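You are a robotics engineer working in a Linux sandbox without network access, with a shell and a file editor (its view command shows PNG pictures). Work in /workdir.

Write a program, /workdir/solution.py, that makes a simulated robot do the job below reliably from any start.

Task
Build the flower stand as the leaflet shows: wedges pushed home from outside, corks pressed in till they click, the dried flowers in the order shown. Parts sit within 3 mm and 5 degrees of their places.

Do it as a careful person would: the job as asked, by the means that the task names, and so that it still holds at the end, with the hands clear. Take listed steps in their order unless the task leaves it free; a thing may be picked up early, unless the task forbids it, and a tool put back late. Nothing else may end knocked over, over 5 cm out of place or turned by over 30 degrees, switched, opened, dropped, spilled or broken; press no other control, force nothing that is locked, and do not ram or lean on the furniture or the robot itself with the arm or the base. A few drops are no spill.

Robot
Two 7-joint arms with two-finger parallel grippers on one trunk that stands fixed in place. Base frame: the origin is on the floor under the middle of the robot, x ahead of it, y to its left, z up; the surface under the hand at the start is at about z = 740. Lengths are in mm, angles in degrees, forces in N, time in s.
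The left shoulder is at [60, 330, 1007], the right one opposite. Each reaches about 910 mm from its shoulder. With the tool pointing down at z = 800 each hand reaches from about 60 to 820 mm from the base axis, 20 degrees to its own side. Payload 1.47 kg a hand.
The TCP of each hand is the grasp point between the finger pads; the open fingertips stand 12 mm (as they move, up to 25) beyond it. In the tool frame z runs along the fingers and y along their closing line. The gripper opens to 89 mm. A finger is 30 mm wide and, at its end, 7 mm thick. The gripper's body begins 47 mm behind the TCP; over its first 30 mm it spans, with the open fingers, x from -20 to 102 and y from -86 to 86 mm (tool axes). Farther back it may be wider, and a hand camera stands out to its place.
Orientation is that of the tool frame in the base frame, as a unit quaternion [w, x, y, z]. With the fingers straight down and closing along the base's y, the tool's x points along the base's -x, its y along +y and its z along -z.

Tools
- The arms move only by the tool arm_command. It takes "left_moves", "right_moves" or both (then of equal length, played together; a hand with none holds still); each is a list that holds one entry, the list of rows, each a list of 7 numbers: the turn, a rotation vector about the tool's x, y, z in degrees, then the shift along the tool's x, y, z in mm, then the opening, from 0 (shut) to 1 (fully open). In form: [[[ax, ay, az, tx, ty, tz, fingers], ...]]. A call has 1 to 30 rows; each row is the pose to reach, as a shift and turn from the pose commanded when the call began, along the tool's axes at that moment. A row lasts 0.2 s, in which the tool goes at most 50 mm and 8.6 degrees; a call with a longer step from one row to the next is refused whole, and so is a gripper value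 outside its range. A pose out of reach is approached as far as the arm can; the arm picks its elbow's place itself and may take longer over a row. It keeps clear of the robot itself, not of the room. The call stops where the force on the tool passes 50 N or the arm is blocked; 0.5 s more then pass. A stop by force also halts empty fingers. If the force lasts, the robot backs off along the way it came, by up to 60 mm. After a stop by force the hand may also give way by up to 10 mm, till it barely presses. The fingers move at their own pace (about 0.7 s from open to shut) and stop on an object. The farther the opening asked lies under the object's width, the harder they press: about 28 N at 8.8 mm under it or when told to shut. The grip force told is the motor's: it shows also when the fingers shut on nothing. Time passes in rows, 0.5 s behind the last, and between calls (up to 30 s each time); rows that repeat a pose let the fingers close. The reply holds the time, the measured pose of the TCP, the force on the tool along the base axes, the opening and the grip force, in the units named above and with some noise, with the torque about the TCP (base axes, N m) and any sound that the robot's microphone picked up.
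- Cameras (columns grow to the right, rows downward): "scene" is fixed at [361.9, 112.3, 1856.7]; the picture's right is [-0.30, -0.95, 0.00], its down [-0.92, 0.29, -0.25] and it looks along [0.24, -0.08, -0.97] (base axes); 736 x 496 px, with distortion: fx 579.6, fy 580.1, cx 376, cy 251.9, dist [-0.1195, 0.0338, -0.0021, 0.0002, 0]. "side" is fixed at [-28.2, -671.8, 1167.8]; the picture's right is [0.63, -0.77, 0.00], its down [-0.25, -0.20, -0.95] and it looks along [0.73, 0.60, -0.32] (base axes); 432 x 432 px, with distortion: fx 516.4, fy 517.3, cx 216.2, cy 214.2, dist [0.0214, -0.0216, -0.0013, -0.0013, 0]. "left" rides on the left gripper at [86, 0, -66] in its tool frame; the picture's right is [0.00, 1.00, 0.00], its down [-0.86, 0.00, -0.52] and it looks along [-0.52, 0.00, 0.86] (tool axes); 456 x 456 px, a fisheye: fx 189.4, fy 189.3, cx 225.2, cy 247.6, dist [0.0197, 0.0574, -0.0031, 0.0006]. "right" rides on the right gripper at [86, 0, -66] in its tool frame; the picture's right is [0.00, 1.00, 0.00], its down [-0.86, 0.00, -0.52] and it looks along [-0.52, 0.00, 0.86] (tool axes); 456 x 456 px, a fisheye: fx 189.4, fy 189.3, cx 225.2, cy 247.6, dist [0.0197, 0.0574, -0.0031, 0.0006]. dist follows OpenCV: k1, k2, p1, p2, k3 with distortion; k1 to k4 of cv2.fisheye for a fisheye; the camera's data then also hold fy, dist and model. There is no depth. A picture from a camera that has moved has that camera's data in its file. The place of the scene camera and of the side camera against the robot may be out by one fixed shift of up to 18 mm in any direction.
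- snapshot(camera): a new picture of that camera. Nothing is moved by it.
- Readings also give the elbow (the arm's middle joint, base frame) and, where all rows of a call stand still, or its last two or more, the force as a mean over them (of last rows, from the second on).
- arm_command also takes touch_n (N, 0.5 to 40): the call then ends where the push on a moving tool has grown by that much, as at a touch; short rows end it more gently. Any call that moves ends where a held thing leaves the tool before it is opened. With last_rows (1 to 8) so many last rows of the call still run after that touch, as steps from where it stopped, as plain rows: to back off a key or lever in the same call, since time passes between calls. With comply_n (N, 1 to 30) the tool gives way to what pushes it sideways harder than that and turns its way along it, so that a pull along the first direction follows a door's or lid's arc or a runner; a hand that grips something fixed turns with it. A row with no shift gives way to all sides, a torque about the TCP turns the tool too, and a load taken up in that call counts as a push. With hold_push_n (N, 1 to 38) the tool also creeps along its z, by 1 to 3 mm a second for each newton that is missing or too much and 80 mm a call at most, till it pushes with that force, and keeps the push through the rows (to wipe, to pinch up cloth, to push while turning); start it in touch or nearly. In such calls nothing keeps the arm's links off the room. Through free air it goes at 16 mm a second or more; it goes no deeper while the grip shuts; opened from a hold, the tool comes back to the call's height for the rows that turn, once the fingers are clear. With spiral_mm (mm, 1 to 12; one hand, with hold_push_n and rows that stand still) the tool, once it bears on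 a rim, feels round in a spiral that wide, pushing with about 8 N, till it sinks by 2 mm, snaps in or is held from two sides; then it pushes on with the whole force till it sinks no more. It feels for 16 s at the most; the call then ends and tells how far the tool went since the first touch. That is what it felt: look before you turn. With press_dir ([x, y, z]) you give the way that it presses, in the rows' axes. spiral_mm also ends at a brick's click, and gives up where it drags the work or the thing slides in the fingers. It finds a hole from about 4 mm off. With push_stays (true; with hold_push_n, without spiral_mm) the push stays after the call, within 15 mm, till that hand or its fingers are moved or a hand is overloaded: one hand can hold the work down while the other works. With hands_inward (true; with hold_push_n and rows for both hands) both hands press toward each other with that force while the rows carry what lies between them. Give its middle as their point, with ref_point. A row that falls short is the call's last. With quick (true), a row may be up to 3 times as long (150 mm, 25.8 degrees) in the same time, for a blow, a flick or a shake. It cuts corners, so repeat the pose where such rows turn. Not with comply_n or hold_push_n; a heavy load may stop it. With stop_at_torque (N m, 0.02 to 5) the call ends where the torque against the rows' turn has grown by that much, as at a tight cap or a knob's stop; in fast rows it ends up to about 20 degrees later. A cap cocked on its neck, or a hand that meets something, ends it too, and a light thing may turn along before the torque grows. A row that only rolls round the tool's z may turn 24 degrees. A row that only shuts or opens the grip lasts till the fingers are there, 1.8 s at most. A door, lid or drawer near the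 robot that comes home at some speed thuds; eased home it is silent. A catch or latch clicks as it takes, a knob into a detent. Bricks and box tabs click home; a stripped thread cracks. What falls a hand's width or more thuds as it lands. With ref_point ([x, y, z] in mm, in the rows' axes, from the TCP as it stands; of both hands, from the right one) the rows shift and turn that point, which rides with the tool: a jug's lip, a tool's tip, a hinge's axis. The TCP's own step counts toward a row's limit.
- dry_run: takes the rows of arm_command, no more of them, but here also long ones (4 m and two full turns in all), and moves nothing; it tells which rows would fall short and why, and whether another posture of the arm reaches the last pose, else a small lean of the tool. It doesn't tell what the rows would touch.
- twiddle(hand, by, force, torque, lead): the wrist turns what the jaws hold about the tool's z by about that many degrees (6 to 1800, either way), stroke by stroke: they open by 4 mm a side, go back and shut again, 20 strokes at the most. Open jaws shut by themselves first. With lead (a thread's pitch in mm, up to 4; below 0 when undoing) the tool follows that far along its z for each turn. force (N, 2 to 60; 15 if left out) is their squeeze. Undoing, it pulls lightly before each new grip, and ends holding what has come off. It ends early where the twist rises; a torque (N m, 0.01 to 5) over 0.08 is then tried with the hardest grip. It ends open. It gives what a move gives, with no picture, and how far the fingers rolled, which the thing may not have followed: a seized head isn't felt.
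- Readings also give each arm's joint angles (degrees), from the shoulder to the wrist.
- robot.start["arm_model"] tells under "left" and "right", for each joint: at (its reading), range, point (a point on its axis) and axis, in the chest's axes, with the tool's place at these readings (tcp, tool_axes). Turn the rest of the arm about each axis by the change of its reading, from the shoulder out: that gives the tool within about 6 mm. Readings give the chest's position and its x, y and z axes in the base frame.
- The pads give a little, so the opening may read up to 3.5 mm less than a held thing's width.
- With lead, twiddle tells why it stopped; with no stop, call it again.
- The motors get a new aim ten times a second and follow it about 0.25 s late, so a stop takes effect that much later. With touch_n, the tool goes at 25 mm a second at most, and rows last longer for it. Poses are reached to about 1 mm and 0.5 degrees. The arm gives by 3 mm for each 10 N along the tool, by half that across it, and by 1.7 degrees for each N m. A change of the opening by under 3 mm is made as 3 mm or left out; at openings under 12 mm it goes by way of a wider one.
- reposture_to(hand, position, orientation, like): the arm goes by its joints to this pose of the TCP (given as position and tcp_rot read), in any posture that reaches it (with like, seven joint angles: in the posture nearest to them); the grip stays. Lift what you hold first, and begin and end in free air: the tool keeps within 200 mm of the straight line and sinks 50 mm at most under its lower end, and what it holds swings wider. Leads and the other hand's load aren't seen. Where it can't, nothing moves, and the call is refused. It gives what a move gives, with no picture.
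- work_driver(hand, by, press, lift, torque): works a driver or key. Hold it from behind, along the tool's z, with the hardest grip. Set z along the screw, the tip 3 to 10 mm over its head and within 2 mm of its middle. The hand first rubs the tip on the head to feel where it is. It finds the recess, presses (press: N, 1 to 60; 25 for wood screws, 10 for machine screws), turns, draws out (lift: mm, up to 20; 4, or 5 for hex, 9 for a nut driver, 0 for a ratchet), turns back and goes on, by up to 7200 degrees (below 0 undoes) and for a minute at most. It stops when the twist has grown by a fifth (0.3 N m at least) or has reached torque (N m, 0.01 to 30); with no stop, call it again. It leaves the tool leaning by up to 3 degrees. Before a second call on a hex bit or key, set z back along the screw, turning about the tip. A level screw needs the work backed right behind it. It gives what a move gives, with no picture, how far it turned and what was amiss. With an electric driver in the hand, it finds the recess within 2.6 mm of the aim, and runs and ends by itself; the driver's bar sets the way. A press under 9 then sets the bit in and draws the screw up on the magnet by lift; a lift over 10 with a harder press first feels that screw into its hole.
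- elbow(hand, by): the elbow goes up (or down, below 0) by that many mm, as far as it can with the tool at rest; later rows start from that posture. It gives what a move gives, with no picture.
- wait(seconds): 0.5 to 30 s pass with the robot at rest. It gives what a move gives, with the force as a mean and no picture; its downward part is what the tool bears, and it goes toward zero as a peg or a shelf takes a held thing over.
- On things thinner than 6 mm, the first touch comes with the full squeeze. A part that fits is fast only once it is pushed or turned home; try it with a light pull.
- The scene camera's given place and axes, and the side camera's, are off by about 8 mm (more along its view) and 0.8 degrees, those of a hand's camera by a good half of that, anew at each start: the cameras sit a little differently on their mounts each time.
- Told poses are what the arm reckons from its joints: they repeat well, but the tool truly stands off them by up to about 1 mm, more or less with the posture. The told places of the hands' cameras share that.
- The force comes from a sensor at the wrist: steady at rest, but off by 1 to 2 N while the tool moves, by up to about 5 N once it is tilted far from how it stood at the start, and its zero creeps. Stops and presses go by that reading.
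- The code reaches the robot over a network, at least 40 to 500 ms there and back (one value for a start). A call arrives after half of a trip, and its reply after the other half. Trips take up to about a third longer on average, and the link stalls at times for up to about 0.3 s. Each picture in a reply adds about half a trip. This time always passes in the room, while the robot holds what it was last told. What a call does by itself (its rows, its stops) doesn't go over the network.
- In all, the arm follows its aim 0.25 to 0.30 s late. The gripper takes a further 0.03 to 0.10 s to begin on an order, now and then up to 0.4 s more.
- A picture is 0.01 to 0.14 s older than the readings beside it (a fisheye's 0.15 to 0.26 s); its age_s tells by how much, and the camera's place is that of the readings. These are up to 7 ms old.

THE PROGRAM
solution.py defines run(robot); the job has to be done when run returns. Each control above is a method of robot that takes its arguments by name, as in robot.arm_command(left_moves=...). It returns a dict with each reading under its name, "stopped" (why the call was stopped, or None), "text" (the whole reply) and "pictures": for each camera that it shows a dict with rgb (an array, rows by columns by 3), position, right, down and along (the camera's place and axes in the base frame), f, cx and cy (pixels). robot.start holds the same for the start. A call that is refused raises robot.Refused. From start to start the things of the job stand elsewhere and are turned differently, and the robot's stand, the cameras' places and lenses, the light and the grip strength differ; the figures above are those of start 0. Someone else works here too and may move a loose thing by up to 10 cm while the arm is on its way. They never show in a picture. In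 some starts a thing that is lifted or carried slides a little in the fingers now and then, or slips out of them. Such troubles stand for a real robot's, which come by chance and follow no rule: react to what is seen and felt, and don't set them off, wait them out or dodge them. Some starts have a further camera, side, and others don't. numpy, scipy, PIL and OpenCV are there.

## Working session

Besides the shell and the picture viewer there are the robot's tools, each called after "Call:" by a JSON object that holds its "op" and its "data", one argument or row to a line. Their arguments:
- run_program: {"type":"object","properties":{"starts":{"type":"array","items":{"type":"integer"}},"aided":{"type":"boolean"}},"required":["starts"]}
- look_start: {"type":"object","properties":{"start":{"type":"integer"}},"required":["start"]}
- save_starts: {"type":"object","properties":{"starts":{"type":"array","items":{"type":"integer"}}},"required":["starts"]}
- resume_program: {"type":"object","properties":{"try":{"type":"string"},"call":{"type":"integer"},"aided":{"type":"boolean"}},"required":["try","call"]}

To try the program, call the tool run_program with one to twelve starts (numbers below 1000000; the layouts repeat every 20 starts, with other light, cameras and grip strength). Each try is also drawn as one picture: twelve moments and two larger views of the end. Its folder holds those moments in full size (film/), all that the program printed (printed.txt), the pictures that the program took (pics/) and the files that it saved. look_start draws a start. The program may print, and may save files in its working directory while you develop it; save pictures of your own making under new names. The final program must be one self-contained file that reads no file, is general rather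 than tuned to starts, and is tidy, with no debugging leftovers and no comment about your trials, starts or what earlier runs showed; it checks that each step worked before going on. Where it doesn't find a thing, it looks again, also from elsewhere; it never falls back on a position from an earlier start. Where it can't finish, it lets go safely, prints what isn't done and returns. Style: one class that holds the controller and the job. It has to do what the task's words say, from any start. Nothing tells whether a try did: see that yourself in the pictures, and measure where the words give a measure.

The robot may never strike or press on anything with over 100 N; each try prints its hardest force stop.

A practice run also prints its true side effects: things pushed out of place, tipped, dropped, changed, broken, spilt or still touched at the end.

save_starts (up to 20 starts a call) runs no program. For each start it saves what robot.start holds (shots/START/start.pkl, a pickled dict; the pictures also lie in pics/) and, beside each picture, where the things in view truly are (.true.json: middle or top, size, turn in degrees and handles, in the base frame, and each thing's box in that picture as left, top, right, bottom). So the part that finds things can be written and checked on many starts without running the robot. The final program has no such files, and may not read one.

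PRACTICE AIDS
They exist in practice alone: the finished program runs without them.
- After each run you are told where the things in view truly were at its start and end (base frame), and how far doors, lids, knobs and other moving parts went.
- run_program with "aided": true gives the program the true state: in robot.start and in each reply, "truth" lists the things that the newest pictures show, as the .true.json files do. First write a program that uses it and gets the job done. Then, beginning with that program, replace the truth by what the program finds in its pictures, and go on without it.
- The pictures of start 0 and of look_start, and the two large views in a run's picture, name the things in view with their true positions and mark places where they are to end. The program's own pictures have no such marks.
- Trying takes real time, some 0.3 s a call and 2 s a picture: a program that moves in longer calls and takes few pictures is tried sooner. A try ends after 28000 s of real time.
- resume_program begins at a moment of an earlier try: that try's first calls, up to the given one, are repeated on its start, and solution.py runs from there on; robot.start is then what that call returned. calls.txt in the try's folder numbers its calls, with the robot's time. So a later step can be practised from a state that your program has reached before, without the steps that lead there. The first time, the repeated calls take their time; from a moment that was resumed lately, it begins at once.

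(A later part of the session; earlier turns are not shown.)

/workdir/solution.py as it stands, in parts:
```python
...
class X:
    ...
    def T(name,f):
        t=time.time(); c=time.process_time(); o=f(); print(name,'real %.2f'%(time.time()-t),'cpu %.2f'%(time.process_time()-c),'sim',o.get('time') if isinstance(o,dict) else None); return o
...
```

Call:
{"op": "run_program", "data": {
  "starts": [0,1,2]
}}

```text
start 0: the program ran to its end; ended at 34 s after 15 calls; force stops 0; side effects: none; picture: runs/004_start0/film.png
truly, at the start (base frame, mm): stand plinth middle [575.0, 46.0, 751.0], turned 174.0 degrees; slate sign middle [500.0, -270.0, 763.0], turned -90.0 degrees; stepped post middle [601.0, 281.0, 802.0], turned -136.0 degrees; stepped post middle [739.0, 157.0, 794.0], turned -156.0 degrees; dark rail middle [669.0, 417.0, 761.0], turned -19.0 degrees; pale rail middle [641.0, 337.0, 761.0], turned -19.0 degrees; wedge middle [500.0, -188.0, 758.0], turned 90.0 degrees; wedge middle [457.0, -296.0, 750.0], turned 78.0 degrees; glass tube middle [779.0, -112.0, 752.0], turned 127.0 degrees; glass tube middle [458.0, -356.0, 786.0], turned 140.0 degrees; glass tube middle [529.0, -336.0, 794.0], turned 39.0 degrees; glass tube middle [530.0, -444.0, 753.0], turned 178.0 degrees; lavender stem middle [702.0, -296.0, 830.0], turned -90.0 degrees; billy button stem middle [701.0, -184.0, 819.0], turned -90.0 degrees; globe amaranth stem middle [701.0, -352.0, 820.0], turned -90.0 degrees; bunny tail stem middle [702.0, -240.0, 826.0], turned -90.0 degrees
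truly, at the end (base frame, mm): stand plinth middle [575.0, 46.0, 751.0], turned 174.0 degrees; slate sign middle [500.0, -270.0, 763.0], turned -90.0 degrees; stepped post middle [601.0, 281.0, 802.0], turned -136.0 degrees; stepped post middle [739.0, 157.0, 794.0], turned -156.0 degrees; dark rail middle [669.0, 417.0, 761.0], turned -19.0 degrees; pale rail middle [641.0, 337.0, 761.0], turned -19.0 degrees; wedge middle [500.0, -188.0, 758.0], turned 90.0 degrees; wedge middle [457.0, -296.0, 750.0], turned 78.0 degrees; glass tube middle [779.0, -112.0, 752.0], turned 127.0 degrees; glass tube middle [458.0, -356.0, 786.0], turned 140.0 degrees; glass tube middle [529.0, -336.0, 794.0], turned 39.0 degrees; glass tube middle [530.0, -444.0, 753.0], turned 178.0 degrees; lavender stem middle [702.0, -296.0, 830.0], turned -90.0 degrees; billy button stem middle [701.0, -184.0, 819.0], turned -90.0 degrees; globe amaranth stem middle [701.0, -352.0, 820.0], turned -90.0 degrees; bunny tail stem middle [702.0, -240.0, 826.0], turned -90.0 degrees
T0 1798471540.953404 2
wait.5 real 3.53 cpu 0.00 sim 1.1
wait.5 real 3.11 cpu 0.00 sim 2.2
wait5 real 18.34 cpu 0.01 sim 7.9
still real 14.73 cpu 0.01 sim 12.6
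move real 14.72 cpu 0.01 sim 17.2
move2 real 13.26 cpu 0.01 sim 21.9
snap real 1.39 cpu 0.01 sim None
snap real 1.41 cpu 0.01 sim None
snap real 1.73 cpu 0.02 sim None
wait.5 real 2.79 cpu 0.00 sim 23.5
cpu real 3.05 cpu 3.00 sim None
wait.5 real 11.47 cpu 0.01 sim 27.6
repost real 11.93 cpu 0.01 sim 31.0
time: 31.0
left_position: [450.3, 250.1, 999.4]
left_tcp_rot: [0.001, 1.0, 0.0, -0.002]
left_wrist_force: [0.0, -0.1, 0.2]
left_wrist_torque: [0.01, 0.0, 0.0]
left_grip_width: 88.8
left_finger_force: 0.0
left_joint angles: [-60.7, -34.1, 59.4, 125.2, 29.9, 76.1, -14.2]
left_elbow: [29.8, 184.0, 1264.1]
right_position: [403.3, -226.7, 1145.6]
right_tcp_rot: [0.0, -0.001, 1.0, 0.001]
right_wrist_force: [0.2, 0.0, 0.2]
right_wrist_torque: [-0.01, 0.02, 0.0]
right_grip_width: 88.8
right_finger_force: 0.1
right_joint angles: [79.1, -32.9, -41.8, 107.3, -21.4, 97.7, -141.0]
right_elbow: [70.0, -461.0, 1274.2]
chest position: [0.0, 0.1, 1007.0]
chest axes: [[1.0, 0.0, 0.0], [0.0, 1.0, 0.0], [0.0, 0.0, 1.0]]
quick real 5.35 cpu 0.00 sim 32.5
roll real 5.15 cpu 0.00 sim 33.9
dry real 1.34 cpu 0.00 sim None
T1 1798471654.2393484

start 1: the program ran to its end; ended at 37 s after 15 calls; force stops 0; side effects: none; picture: runs/004_start1/film.png
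truly, at the start (base frame, mm): stand plinth middle [657.0, 78.0, 751.0], turned 172.0 degrees; slate sign middle [500.0, -220.0, 763.0], turned -90.0 degrees; stepped post middle [520.0, 154.0, 748.0], turned -27.0 degrees; stepped post middle [578.0, 268.0, 802.0], turned 123.0 degrees; dark rail middle [560.0, 451.0, 761.0], turned 7.0 degrees; pale rail middle [569.0, 367.0, 761.0], turned 7.0 degrees; wedge middle [594.0, -178.0, 758.0], turned -75.0 degrees; wedge middle [630.0, -357.0, 750.0], turned 36.0 degrees; glass tube middle [657.0, -85.0, 786.0], turned -173.0 degrees; glass tube middle [555.0, -409.0, 752.0], turned 177.0 degrees; glass tube middle [635.0, -248.0, 794.0], turned -90.0 degrees; glass tube middle [458.0, -177.0, 786.0], turned 74.0 degrees; lavender stem middle [701.0, -247.0, 830.0], turned -90.0 degrees; billy button stem middle [701.0, -135.0, 819.0], turned -90.0 degrees; globe amaranth stem middle [701.0, -303.0, 820.0], turned -90.0 degrees; bunny tail stem middle [701.0, -191.0, 826.0], turned -90.0 degrees
truly, at the end (base frame, mm): stand plinth middle [657.0, 78.0, 751.0], turned 172.0 degrees; slate sign middle [500.0, -220.0, 763.0], turned -90.0 degrees; stepped post middle [520.0, 154.0, 748.0], turned -27.0 degrees; stepped post middle [578.0, 268.0, 802.0], turned 123.0 degrees; dark rail middle [560.0, 451.0, 761.0], turned 7.0 degrees; pale rail middle [569.0, 367.0, 761.0], turned 7.0 degrees; wedge middle [594.0, -178.0, 758.0], turned -75.0 degrees; wedge middle [630.0, -357.0, 750.0], turned 36.0 degrees; glass tube middle [657.0, -85.0, 786.0], turned -173.0 degrees; glass tube middle [555.0, -409.0, 752.0], turned 177.0 degrees; glass tube middle [635.0, -248.0, 794.0], turned -90.0 degrees; glass tube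 middle [458.0, -177.0, 786.0], turned 74.0 degrees; lavender stem middle [701.0, -247.0, 830.0], turned -90.0 degrees; billy button stem middle [701.0, -135.0, 819.0], turned -90.0 degrees; globe amaranth stem middle [701.0, -303.0, 820.0], turned -90.0 degrees; bunny tail stem middle [701.0, -191.0, 826.0], turned -90.0 degrees
T0 1798471540.9265957 2
wait.5 real 3.24 cpu 0.00 sim 1.2
wait.5 real 3.50 cpu 0.00 sim 2.5
wait5 real 19.49 cpu 0.01 sim 8.3
still real 17.95 cpu 0.01 sim 13.2
move real 14.26 cpu 0.01 sim 18.1
move2 real 13.92 cpu 0.01 sim 22.9
snap real 1.75 cpu 0.01 sim None
snap real 2.60 cpu 0.01 sim None
snap real 2.47 cpu 0.02 sim None
wait.5 real 4.12 cpu 0.00 sim 25.8
cpu real 3.05 cpu 3.00 sim None
wait.5 real 12.04 cpu 0.01 sim 30.1
repost real 13.73 cpu 0.01 sim 33.6
time: 33.6
left_position: [450.0, 249.7, 999.1]
left_tcp_rot: [0.0, 1.0, 0.002, -0.002]
left_wrist_force: [-0.4, -0.3, 0.1]
left_wrist_torque: [0.04, -0.06, 0.0]
left_grip_width: 88.7
left_finger_force: 0.0
left_joint angles: [-60.7, -34.2, 59.5, 125.2, 29.9, 76.1, -14.0]
left_elbow: [30.1, 183.8, 1264.0]
right_position: [453.9, -663.7, 1123.9]
right_tcp_rot: [0.001, 0.0, 1.0, 0.001]
right_wrist_force: [0.3, 0.2, 0.1]
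right_wrist_torque: [-0.04, 0.05, 0.01]
right_grip_width: 88.7
right_finger_force: 0.1
right_joint angles: [-12.4, 10.7, -32.5, 79.8, 5.8, 91.2, 135.7]
right_elbow: [149.9, -378.9, 1287.0]
chest position: [0.1, 0.1, 1007.1]
chest axes: [[1.0, 0.0, 0.0], [0.0, 1.0, 0.0], [0.0, 0.0, 1.0]]
quick real 6.07 cpu 0.01 sim 35.2
roll real 7.19 cpu 0.01 sim 36.9
dry real 1.43 cpu 0.00 sim None
T1 1798471667.752103

start 2: the program ran to its end; ended at 35 s after 15 calls; force stops 0; side effects: none; picture: runs/004_start2/film.png
truly, at the start (base frame, mm): stand plinth middle [610.0, -82.0, 751.0], turned -173.0 degrees; slate sign middle [550.0, -320.0, 763.0], turned -90.0 degrees; stepped post middle [547.0, 112.0, 794.0], turned -162.0 degrees; stepped post middle [601.0, 184.0, 802.0], turned 82.0 degrees; dark rail middle [628.0, 370.0, 761.0], turned 0.0 degrees; pale rail middle [628.0, 285.0, 761.0], turned 0.0 degrees; wedge middle [505.0, -387.0, 750.0], turned 53.0 degrees; wedge middle [576.0, -374.0, 758.0], turned -99.0 degrees; glass tube middle [649.0, -241.0, 794.0], turned 57.0 degrees; glass tube middle [685.0, -292.0, 794.0], turned -90.0 degrees; glass tube middle [648.0, -359.0, 794.0], turned 124.0 degrees; glass tube middle [675.0, -455.0, 786.0], turned 91.0 degrees; lavender stem middle [752.0, -346.0, 830.0], turned -90.0 degrees; billy button stem middle [751.0, -234.0, 819.0], turned -90.0 degrees; globe amaranth stem middle [751.0, -402.0, 820.0], turned -90.0 degrees; bunny tail stem middle [752.0, -290.0, 826.0], turned -90.0 degrees
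truly, at the end (base frame, mm): stand plinth middle [610.0, -82.0, 751.0], turned -173.0 degrees; slate sign middle [550.0, -320.0, 763.0], turned -90.0 degrees; stepped post middle [547.0, 112.0, 794.0], turned -162.0 degrees; stepped post middle [601.0, 184.0, 802.0], turned 82.0 degrees; dark rail middle [628.0, 370.0, 761.0], turned 0.0 degrees; pale rail middle [628.0, 285.0, 761.0], turned 0.0 degrees; wedge middle [505.0, -387.0, 750.0], turned 53.0 degrees; wedge middle [576.0, -374.0, 758.0], turned -99.0 degrees; glass tube middle [649.0, -241.0, 794.0], turned 57.0 degrees; glass tube middle [685.0, -292.0, 794.0], turned -90.0 degrees; glass tube middle [648.0, -359.0, 794.0], turned 124.0 degrees; glass tube middle [675.0, -455.0, 786.0], turned 91.0 degrees; lavender stem middle [752.0, -346.0, 830.0], turned -90.0 degrees; billy button stem middle [751.0, -234.0, 819.0], turned -90.0 degrees; globe amaranth stem middle [751.0, -402.0, 820.0], turned -90.0 degrees; bunny tail stem middle [752.0, -290.0, 826.0], turned -90.0 degrees
T0 1798471540.6790555 2
wait.5 real 3.26 cpu 0.00 sim 1.1
wait.5 real 3.24 cpu 0.00 sim 2.3
wait5 real 17.49 cpu 0.01 sim 8.0
still real 16.88 cpu 0.01 sim 12.8
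move real 14.30 cpu 0.01 sim 17.5
move2 real 13.68 cpu 0.01 sim 22.2
snap real 1.49 cpu 0.01 sim None
snap real 1.67 cpu 0.01 sim None
snap real 2.30 cpu 0.02 sim None
wait.5 real 3.21 cpu 0.00 sim 24.1
cpu real 3.05 cpu 3.00 sim None
wait.5 real 11.65 cpu 0.01 sim 28.3
repost real 13.47 cpu 0.01 sim 31.7
time: 31.7
left_position: [449.9, 249.7, 999.9]
left_tcp_rot: [0.0, 1.0, 0.0, 0.0]
left_wrist_force: [-0.3, -0.3, 0.3]
left_wrist_torque: [0.03, -0.04, 0.0]
left_grip_width: 88.8
left_finger_force: 0.1
left_joint angles: [-60.5, -34.3, 59.3, 125.3, 29.9, 76.0, -14.2]
left_elbow: [29.0, 182.9, 1263.9]
right_position: [401.6, -230.3, 1134.5]
right_tcp_rot: [0.001, -0.001, 1.0, 0.0]
right_wrist_force: [0.2, 0.2, 0.1]
right_wrist_torque: [-0.02, 0.04, 0.0]
right_grip_width: 88.8
right_finger_force: 0.0
right_joint angles: [78.4, -34.3, -41.7, 110.0, -22.2, 96.4, -140.6]
right_elbow: [68.0, -466.8, 1271.1]
chest position: [0.1, -0.0, 1007.2]
chest axes: [[1.0, 0.0, 0.0001], [0.0, 1.0, 0.0], [-0.0001, 0.0, 1.0]]
quick real 6.16 cpu 0.01 sim 33.5
roll real 6.38 cpu 0.01 sim 35.1
dry real 0.78 cpu 0.00 sim None
T1 1798471659.7157211
```

```bash
cd /workdir; ls runs; for r in runs/*_start{1,2}; do grep -E '^T[01]' $r/printed.txt; done
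```

```text
002_start0
003_start0
004_start0
004_start1
004_start2
T0 1798471540.9265957 2
T1 1798471667.752103
T0 1798471540.6790555 2
T1 1798471659.7157211
```

```bash
cd /workdir; cat > cam.py <<'E'
import numpy as np, cv2, pickle
from scipy.spatial.transform import Rotation as Rot
def quat2R(q): return Rot.from_quat([q[1],q[2],q[3],q[0]]).as_matrix()
def camR(c):
    u,_,vt=np.linalg.svd(np.c_[c['right'],c['down'],c['along']]); return u@vt
def proj_local(c,P):
    k=c['dist']
    if c['model']=='fisheye':
        r=np.hypot(P[...,0],P[...,1])+1e-9; t=np.arctan2(r,P[...,2]); t2=t*t
        s=t*(1+t2*(k[0]+t2*(k[1]+t2*(k[2]+t2*k[3]))))/r
        x,y=P[...,0]*s,P[...,1]*s
    else:
        a,b=P[...,0]/P[...,2],P[...,1]/P[...,2]; r2=a*a+b*b
        s=1+r2*(k[0]+r2*(k[1]+r2*k[4]))
        x=a*s+2*k[2]*a*b+k[3]*(r2+2*a*a); y=b*s+k[2]*(r2+2*b*b)+2*k[3]*a*b
    return np.stack([c['f']*x+c['cx'],c['fy']*y+c['cy']],-1)
def proj(c,P): return proj_local(c,(np.asarray(P,float)-c['position'])@camR(c))
def virt(c,target,half,size=500,up=(0,0,1)):
    """pinhole view from the camera's centre toward target; half = mm at target"""
    d=np.array(target,float)-c['position']; D=np.linalg.norm(d); d/=D
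    r=np.cross(d,up); r/=np.linalg.norm(r); dn=np.cross(d,r)
    g=(np.arange(size)-(size-1)/2)*2*half/size
    P=np.array(target,float)+g[None,:,None]*r+g[:,None,None]*dn
    uv=proj(c,P).astype(np.float32)
    return cv2.remap(c['rgb'],uv[...,0],uv[...,1],cv2.INTER_CUBIC)[...,::-1].copy()
def ortho(c,o,ex,ey,w,h,res):
    """picture of the plane through o spanned by ex (right), ey (up)"""
    gx=(np.arange(int(w/res))+.5)*res-w/2; gy=h/2-(np.arange(int(h/res))+.5)*res
    P=np.array(o,float)+gx[None,:,None]*np.array(ex,float)+gy[:,None,None]*np.array(ey,float)
    uv=proj(c,P).astype(np.float32)
    return cv2.remap(c['rgb'],uv[...,0],uv[...,1],cv2.INTER_CUBIC)[...,::-1].copy()
def tile(ims,cols,out):
    h=max(i.shape[0] for i in ims); w=max(i.shape[1] for i in ims)
    M=np.zeros(((len(ims)+cols-1)//cols*h,cols*w,3),np.uint8)
    for k,i in enumerate(ims): M[k//cols*h:k//cols*h+i.shape[0],k%cols*w:k%cols*w+i.shape[1]]=i
    cv2.imwrite(out,M)
E
python3 - <<'E'
from cam import *
S=pickle.load(open('runs/003_start0/shots.pkl','rb'))
for i,(c,p,o) in enumerate(S):
    R=quat2R(o[c+'_tcp_rot']); t=np.array(o[c+'_position'])
    print(i,c,p['position'],np.round(R.T@(p['position']-t),1),np.round(Rot.from_matrix(R.T@camR(p)).as_rotvec(degrees=True),2))
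ims=[virt(S[12][1],[739,157,794],65,440),virt(S[13][1],[739,157,794],65,440),virt(S[9][1],[601,281,802],65,440),virt(S[8][1],[601,281,802],65,440),
virt(S[20][1],[457,-296,750],28,440),virt(S[21][1],[457,-296,750],28,440),virt(S[22][1],[570,-145,752],28,440),virt(S[23][1],[570,-145,752],28,440),
virt(S[24][1],[640,-395,752],45,440),virt(S[24][1],[529,-336,794],55,440),virt(S[23][1],[529,-336,794],55,440),virt(S[21][1],[500,-270,763],40,440)]
tile(ims,4,'tmp/a.png')
tile([cv2.resize(S[i][1]['rgb'][::-1,::-1,::-1],None,fx=1.5,fy=1.5,interpolation=cv2.INTER_CUBIC) for i in (25,26,27,28)],2,'tmp/b.png')
E
```

```text
0 left [549.7  47.  991.2] [ 86.1  -0.6 -67.5] [-24.53 -24.46  87.46]
1 left [518.1 -14.1 978.4] [ 86.5  -0.7 -66. ] [-24.54 -24.5   87.55]
2 left [575.5 -74.6 957.8] [ 86.2  -0.7 -66.6] [-24.41 -24.51  87.49]
3 left [635.9 -11.  977.1] [ 86.7  -2.5 -66.1] [-24.27 -24.47  87.34]
4 left [695.7  46.2 959. ] [ 87.1   0.3 -66.4] [-24.35 -24.43  87.57]
5 left [634.2 103.7 977.3] [ 87.    0.5 -66.8] [-24.33 -24.28  87.54]
6 left [576.  166.  959.6] [ 86.6   0.8 -66.6] [-24.41 -24.19  87.54]
7 left [500.1  74.9 909.4] [ 85.5   0.5 -66.3] [-24.34 -24.38  87.59]
8 left [606.   66.  908.7] [ 87.9  -1.  -65.6] [-24.41 -24.37  87.28]
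9 left [622.6 349.1 962.1] [ 86.9  -0.9 -66.2] [-24.12 -24.37  87.42]
10 left [640.  359.6 960.6] [ 86.3  -1.  -66.6] [-24.51 -24.46  87.43]
11 left [624.6 282.9 969.5] [ 87.3  -1.1 -68.7] [-24.47 -24.94  87.68]
12 left [595.6  92.7 885.8] [ 85.7  -0.1 -65.9] [-24.55 -24.32  87.45]
13 left [606.3  98.1 836.2] [ 85.4  -0.3 -66. ] [-24.51 -24.33  87.57]
14 right [ 546.1 -273.2 1036.2] [ 86.3  -0.7 -65.5] [-24.52 -24.4   87.47]
15 right [ 514.8 -336.  1001.5] [ 87.3  -0.8 -65.1] [-24.54 -24.48  87.38]
16 right [ 514.8 -336.  1001.6] [ 87.3  -0.7 -65.1] [-24.55 -24.51  87.47]
17 right [ 514.8 -336.  1001.6] [ 87.3  -0.7 -65.1] [-24.55 -24.51  87.48]
18 right [ 605.  -193.2  995.6] [ 85.3   0.1 -65.8] [-24.42 -24.24  87.36]
19 right [ 528.5 -186.4  994.7] [ 85.   -0.6 -65.8] [-24.49 -24.29  87.54]
20 right [ 331.1 -297.3  832.5] [ 86.9  -1.6 -65.7] [-24.56 -24.47  87.56]
21 right [ 335.7 -266.7  804.5] [ 87.2  -1.6 -66. ] [-24.41 -24.37  87.65]
22 right [ 491.1 -162.2  859.9] [ 86.9  -1.2 -64.9] [-24.48 -24.38  87.5 ]
23 right [ 436.6 -151.   816.6] [ 86.9  -1.  -65.7] [-24.58 -24.37  87.57]
24 right [ 540.5 -408.4  874.8] [ 86.6  -1.3 -65.8] [-24.59 -24.35  87.48]
25 right [ 399.3 -202.   958.2] [ 87.8   0.3 -66.7] [-24.56 -24.34  87.45]
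26 right [ 399.3 -202.   958.2] [ 87.8   0.3 -66.7] [-24.57 -24.34  87.45]
27 right [ 399.3 -202.   958.2] [ 87.8   0.3 -66.7] [-24.57 -24.35  87.45]
28 left [ 400.6   64.3 1067.1] [ 86.5  -0.8 -66.8] [-24.41 -24.5   87.52]
```

View /workdir/tmp/a.png

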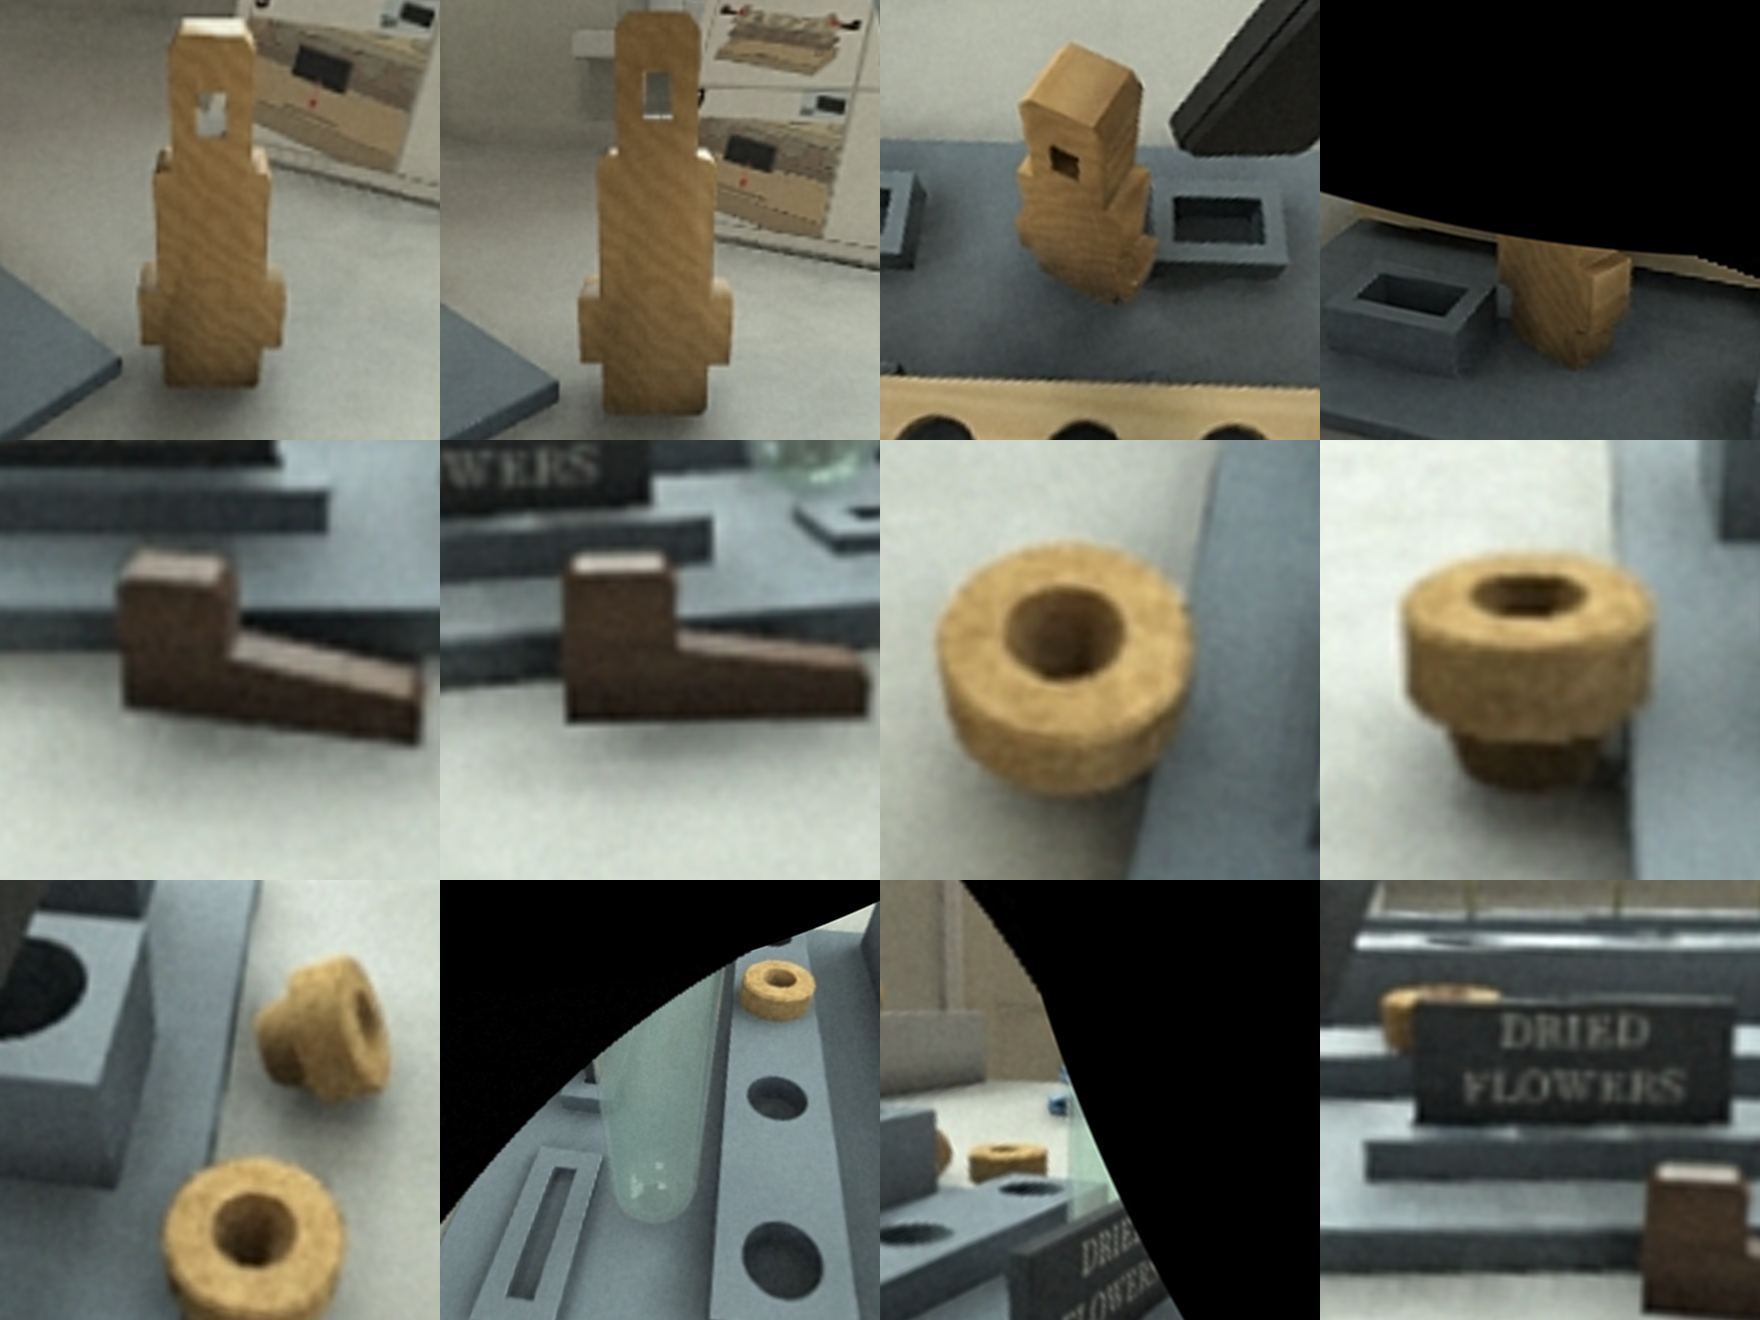

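View /workdir/tmp/b.png

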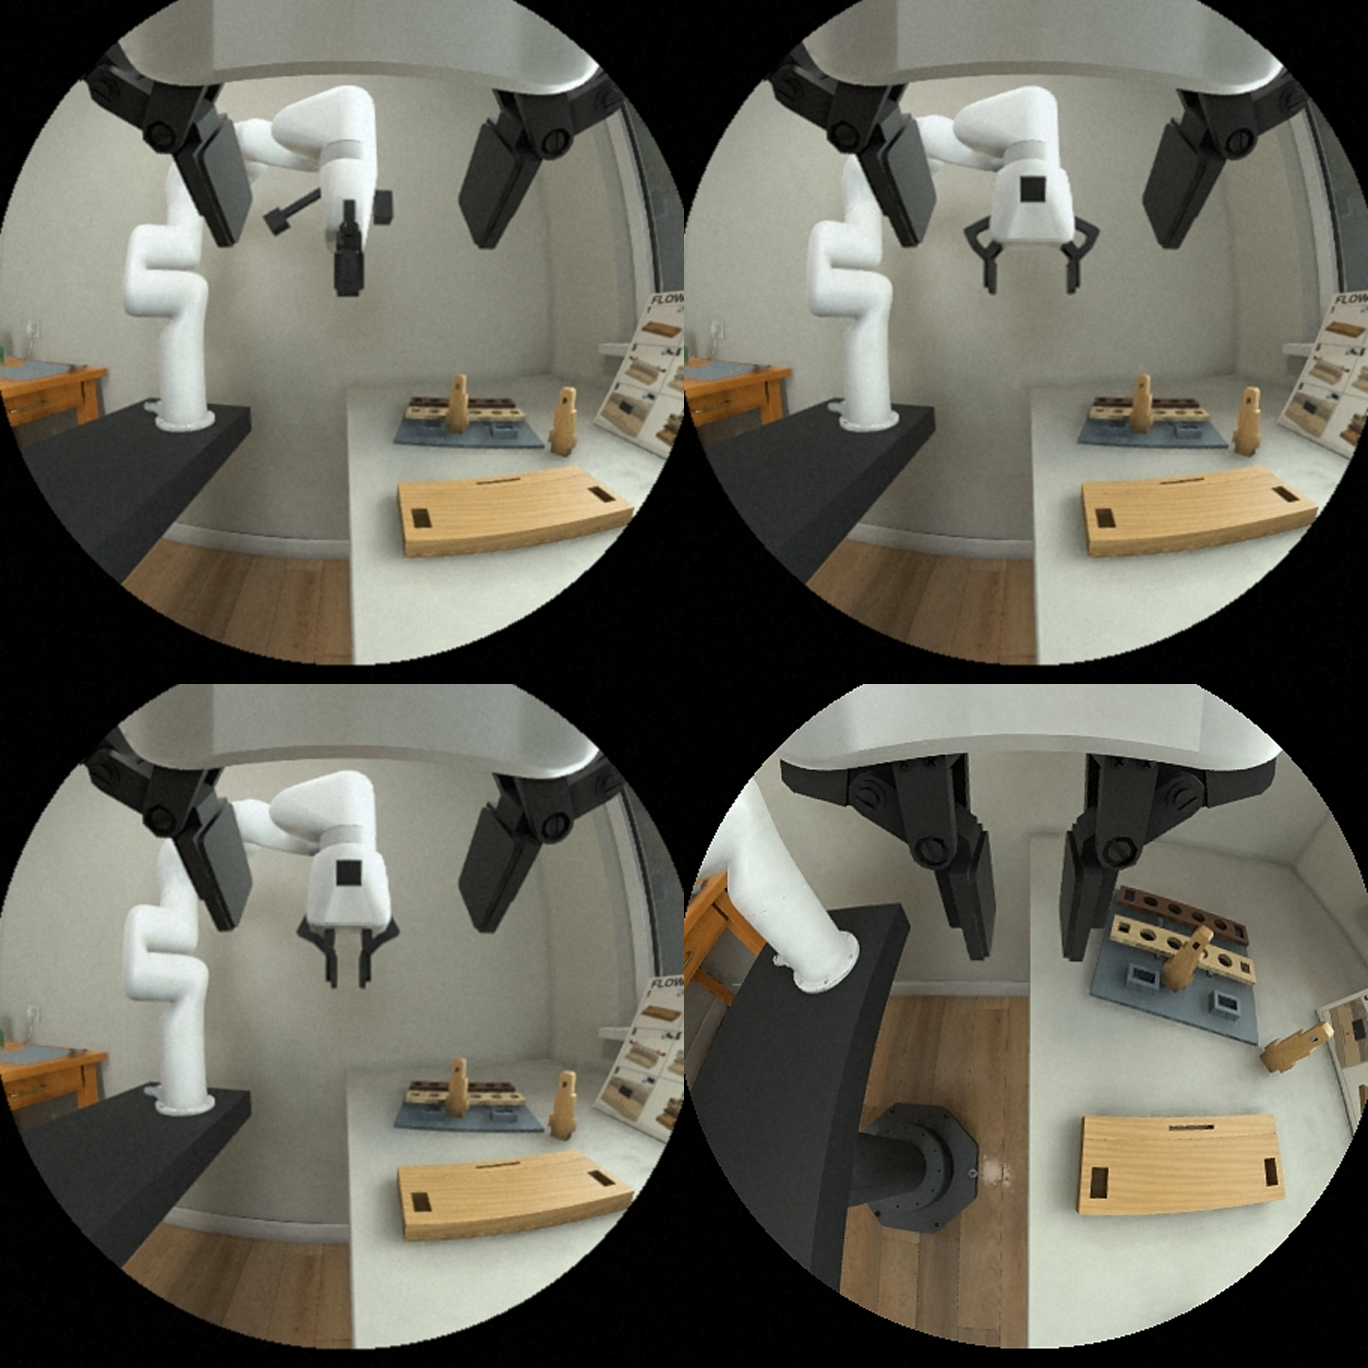

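```bash
cd /workdir; cat >> cam.py <<'E'
def grid(im,res,w,h,step=10):
    im=im.copy()
    for x in np.arange(-(w//2//step)*step,w/2,step):
        u=int(round((x+w/2)/res-.5)); cv2.line(im,(u,0),(u,6 if x%50 else 14),(0,0,255),1); cv2.line(im,(u,im.shape[0]-(6 if x%50 else 14)),(u,im.shape[0]),(0,0,255),1)
    for y in np.arange(-(h//2//step)*step,h/2,step):
        v=int(round((h/2-y)/res-.5)); cv2.line(im,(0,v),(6 if y%50 else 14,v),(0,0,255),1)
    return im
def axes(yaw):
    a=np.radians(yaw); return np.array([np.cos(a),np.sin(a),0]),np.array([-np.sin(a),np.cos(a),0])
E
python3 - <<'E'
from cam import *
S=pickle.load(open('runs/003_start0/shots.pkl','rb'))
for s in range(6):
    d=pickle.load(open(f'shots/{s}/start.pkl','rb'))
    for c in ('left','right'):
        p=d['pictures'][c]; R=quat2R(d[c+'_tcp_rot']); t=np.array(d[c+'_position'])
        print(s,c,np.round(R.T@(p['position']-t),1),np.round(Rot.from_matrix(R.T@camR(p)).as_rotvec(degrees=True),2),p['f'],p['fy'],p['cx'],p['cy'],p['dist'])
ex,ey=axes(174)
a=ortho(S[8][1],[575,46,762],ex,ey,280,130,1/3)
ex,ey=axes(-19)
b=ortho(S[10][1],[641,337,766],ex,ey,280,130,1/3)
c=ortho(S[10][1],[669,417,766],ex,ey,280,130,1/3)
ex,ey=axes(-156+90)
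d=ortho(S[13][1],np.array([739,157,794])+8*axes(-156)[0],ex,[0,0,1],70,130,1/6)
ex,ey=axes(78+180)
e=ortho(S[21][1],np.array([457,-296,750])+3*axes(78+90)[0],ex,[0,0,1],70,50,1/8)
M=np.zeros((1170,1840,3),np.uint8)
M[:390,:840]=a;M[390:780,:840]=b;M[780:,:840]=c;M[:780,840:1260]=d;M[:400,1270:1830]=e
cv2.imwrite('tmp/a.png',M)
E
```

```text
0 left [ 85.4   0.1 -66.7] [-24.51 -24.32  87.46] 189.4 189.3 225.2 247.6 [ 0.0197  0.0574 -0.0031  0.0006]
0 right [ 86.8  -1.4 -65.4] [-24.55 -24.4   87.48] 189.4 189.3 225.2 247.6 [ 0.0197  0.0574 -0.0031  0.0006]
1 left [ 86.8  -0.9 -66.5] [-24.28 -24.36  87.56] 189.4 189.3 225.2 247.6 [ 0.0197  0.0574 -0.0031  0.0006]
1 right [ 87.6   0.7 -65.3] [-24.32 -24.35  87.57] 189.4 189.3 225.2 247.6 [ 0.0197  0.0574 -0.0031  0.0006]
2 left [ 86.5   0.6 -66.7] [-24.31 -24.44  87.55] 189.4 189.3 225.2 247.6 [ 0.0197  0.0574 -0.0031  0.0006]
2 right [ 85.5   0.4 -65.9] [-24.29 -24.46  87.59] 189.4 189.3 225.2 247.6 [ 0.0197  0.0574 -0.0031  0.0006]
3 left [ 86.   -0.9 -66.5] [-24.3  -24.39  87.62] 189.4 189.3 225.2 247.6 [ 0.0197  0.0574 -0.0031  0.0006]
3 right [ 87.2  -0.3 -66.1] [-24.24 -24.41  87.62] 189.4 189.3 225.2 247.6 [ 0.0197  0.0574 -0.0031  0.0006]
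4 left [ 85.4  -0.3 -66.7] [-24.34 -24.41  87.54] 189.4 189.3 225.2 247.6 [ 0.0197  0.0574 -0.0031  0.0006]
4 right [ 87.6  -1.1 -65.5] [-24.31 -24.33  87.55] 189.4 189.3 225.2 247.6 [ 0.0197  0.0574 -0.0031  0.0006]
5 left [ 85.8  -0.8 -66.7] [-24.5  -24.43  87.49] 189.4 189.3 225.2 247.6 [ 0.0197  0.0574 -0.0031  0.0006]
5 right [ 87.8  -1.4 -65.3] [-24.49 -24.32  87.57] 189.4 189.3 225.2 247.6 [ 0.0197  0.0574 -0.0031  0.0006]
```

View /workdir/tmp/a.png

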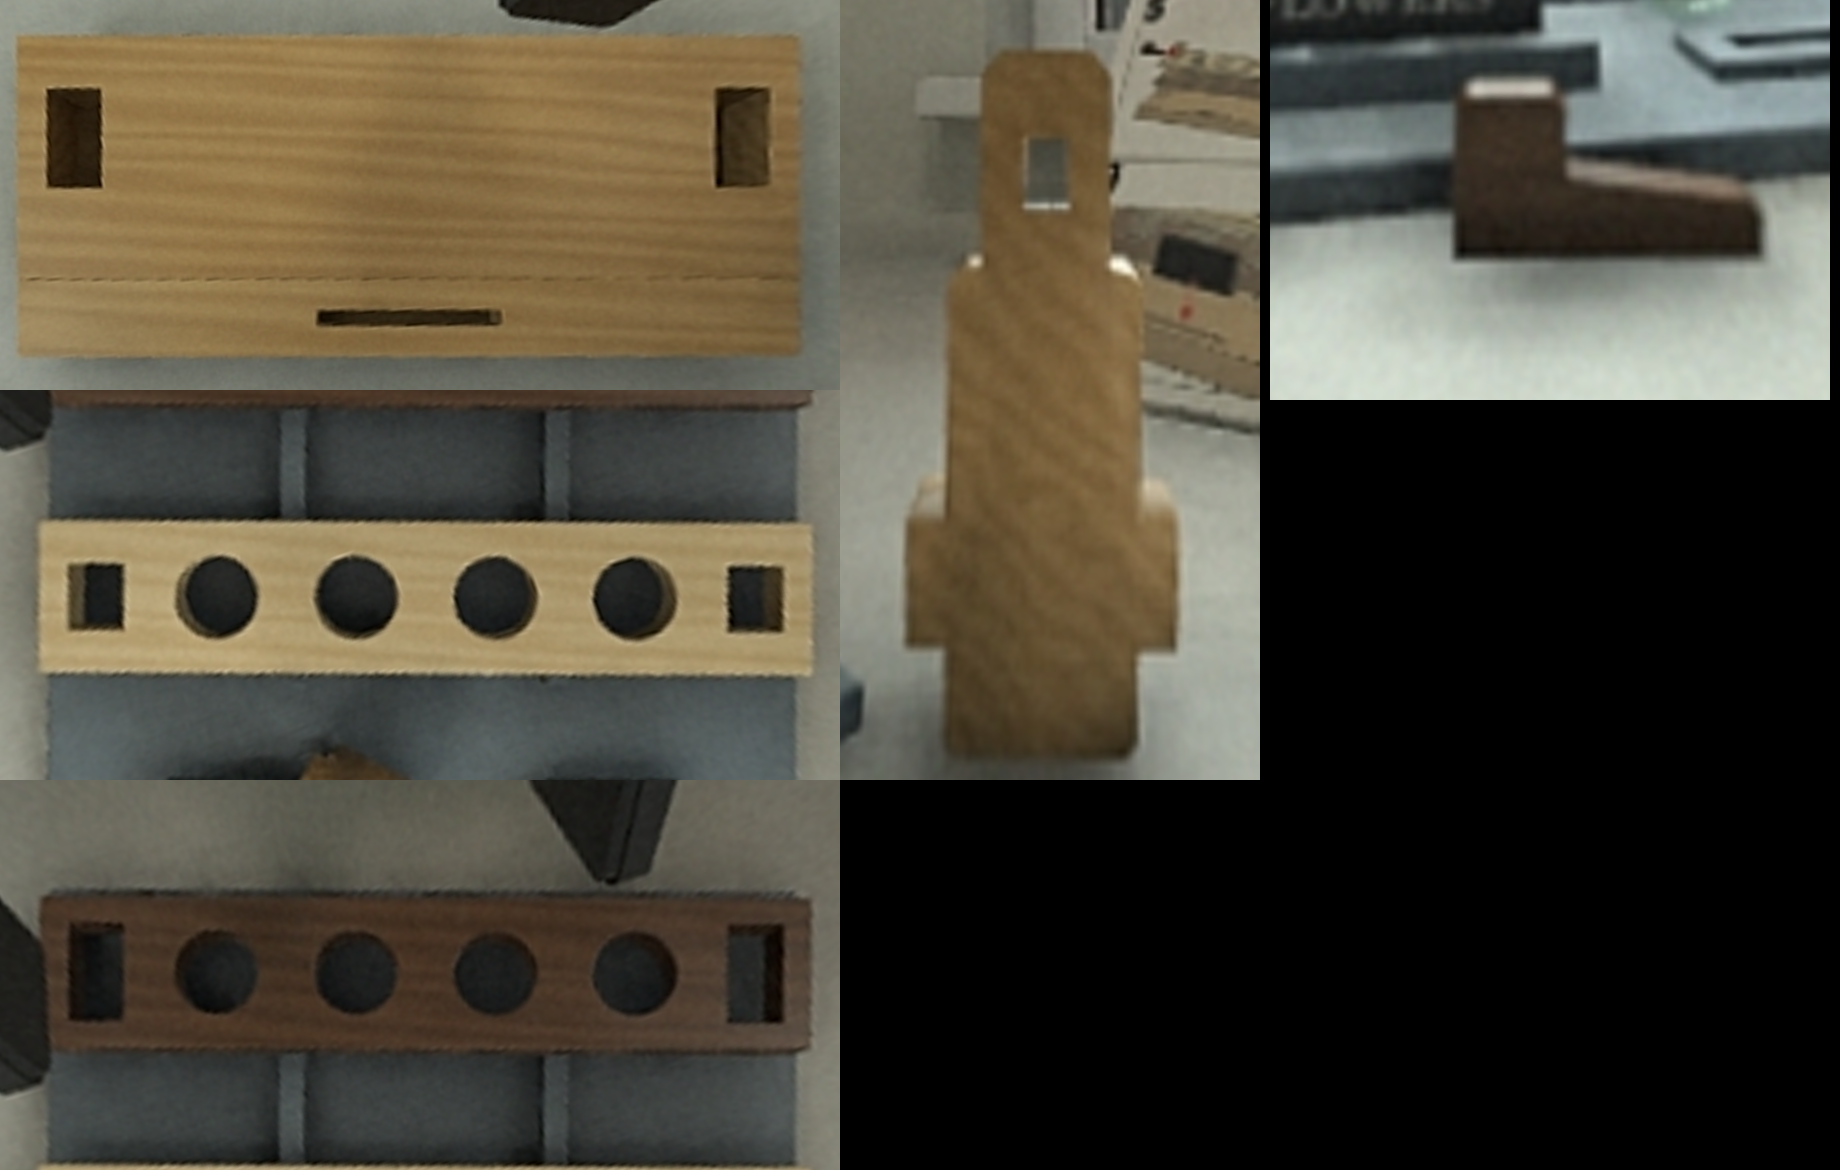

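```bash
cd /workdir; python3 - <<'E'
from cam import *
S=pickle.load(open('runs/003_start0/shots.pkl','rb'))
def z(im,box,s,g=0.6): 
    a=im[box[1]:box[3],box[0]:box[2],::-1]/255.
    return cv2.resize((a**g*255).astype(np.uint8),None,fx=s,fy=s,interpolation=cv2.INTER_CUBIC)
st=pickle.load(open('shots/0/start.pkl','rb'))
ims=[z(S[8][1]['rgb'],(40,270,190,420),4),z(S[28][1]['rgb'],(150,260,300,410),4),z(st['pictures']['side']['rgb'],(60,0,230,110),3.5),
z(S[25][1]['rgb'],(160,245,310,405),3.7)[::-1,::-1],z(S[26][1]['rgb'],(150,245,310,405),3.7)[::-1,::-1],z(S[27][1]['rgb'],(150,245,310,405),3.7)[::-1,::-1]]
tile(ims,3,'tmp/a.png')
E
```

```text
(no output)
```

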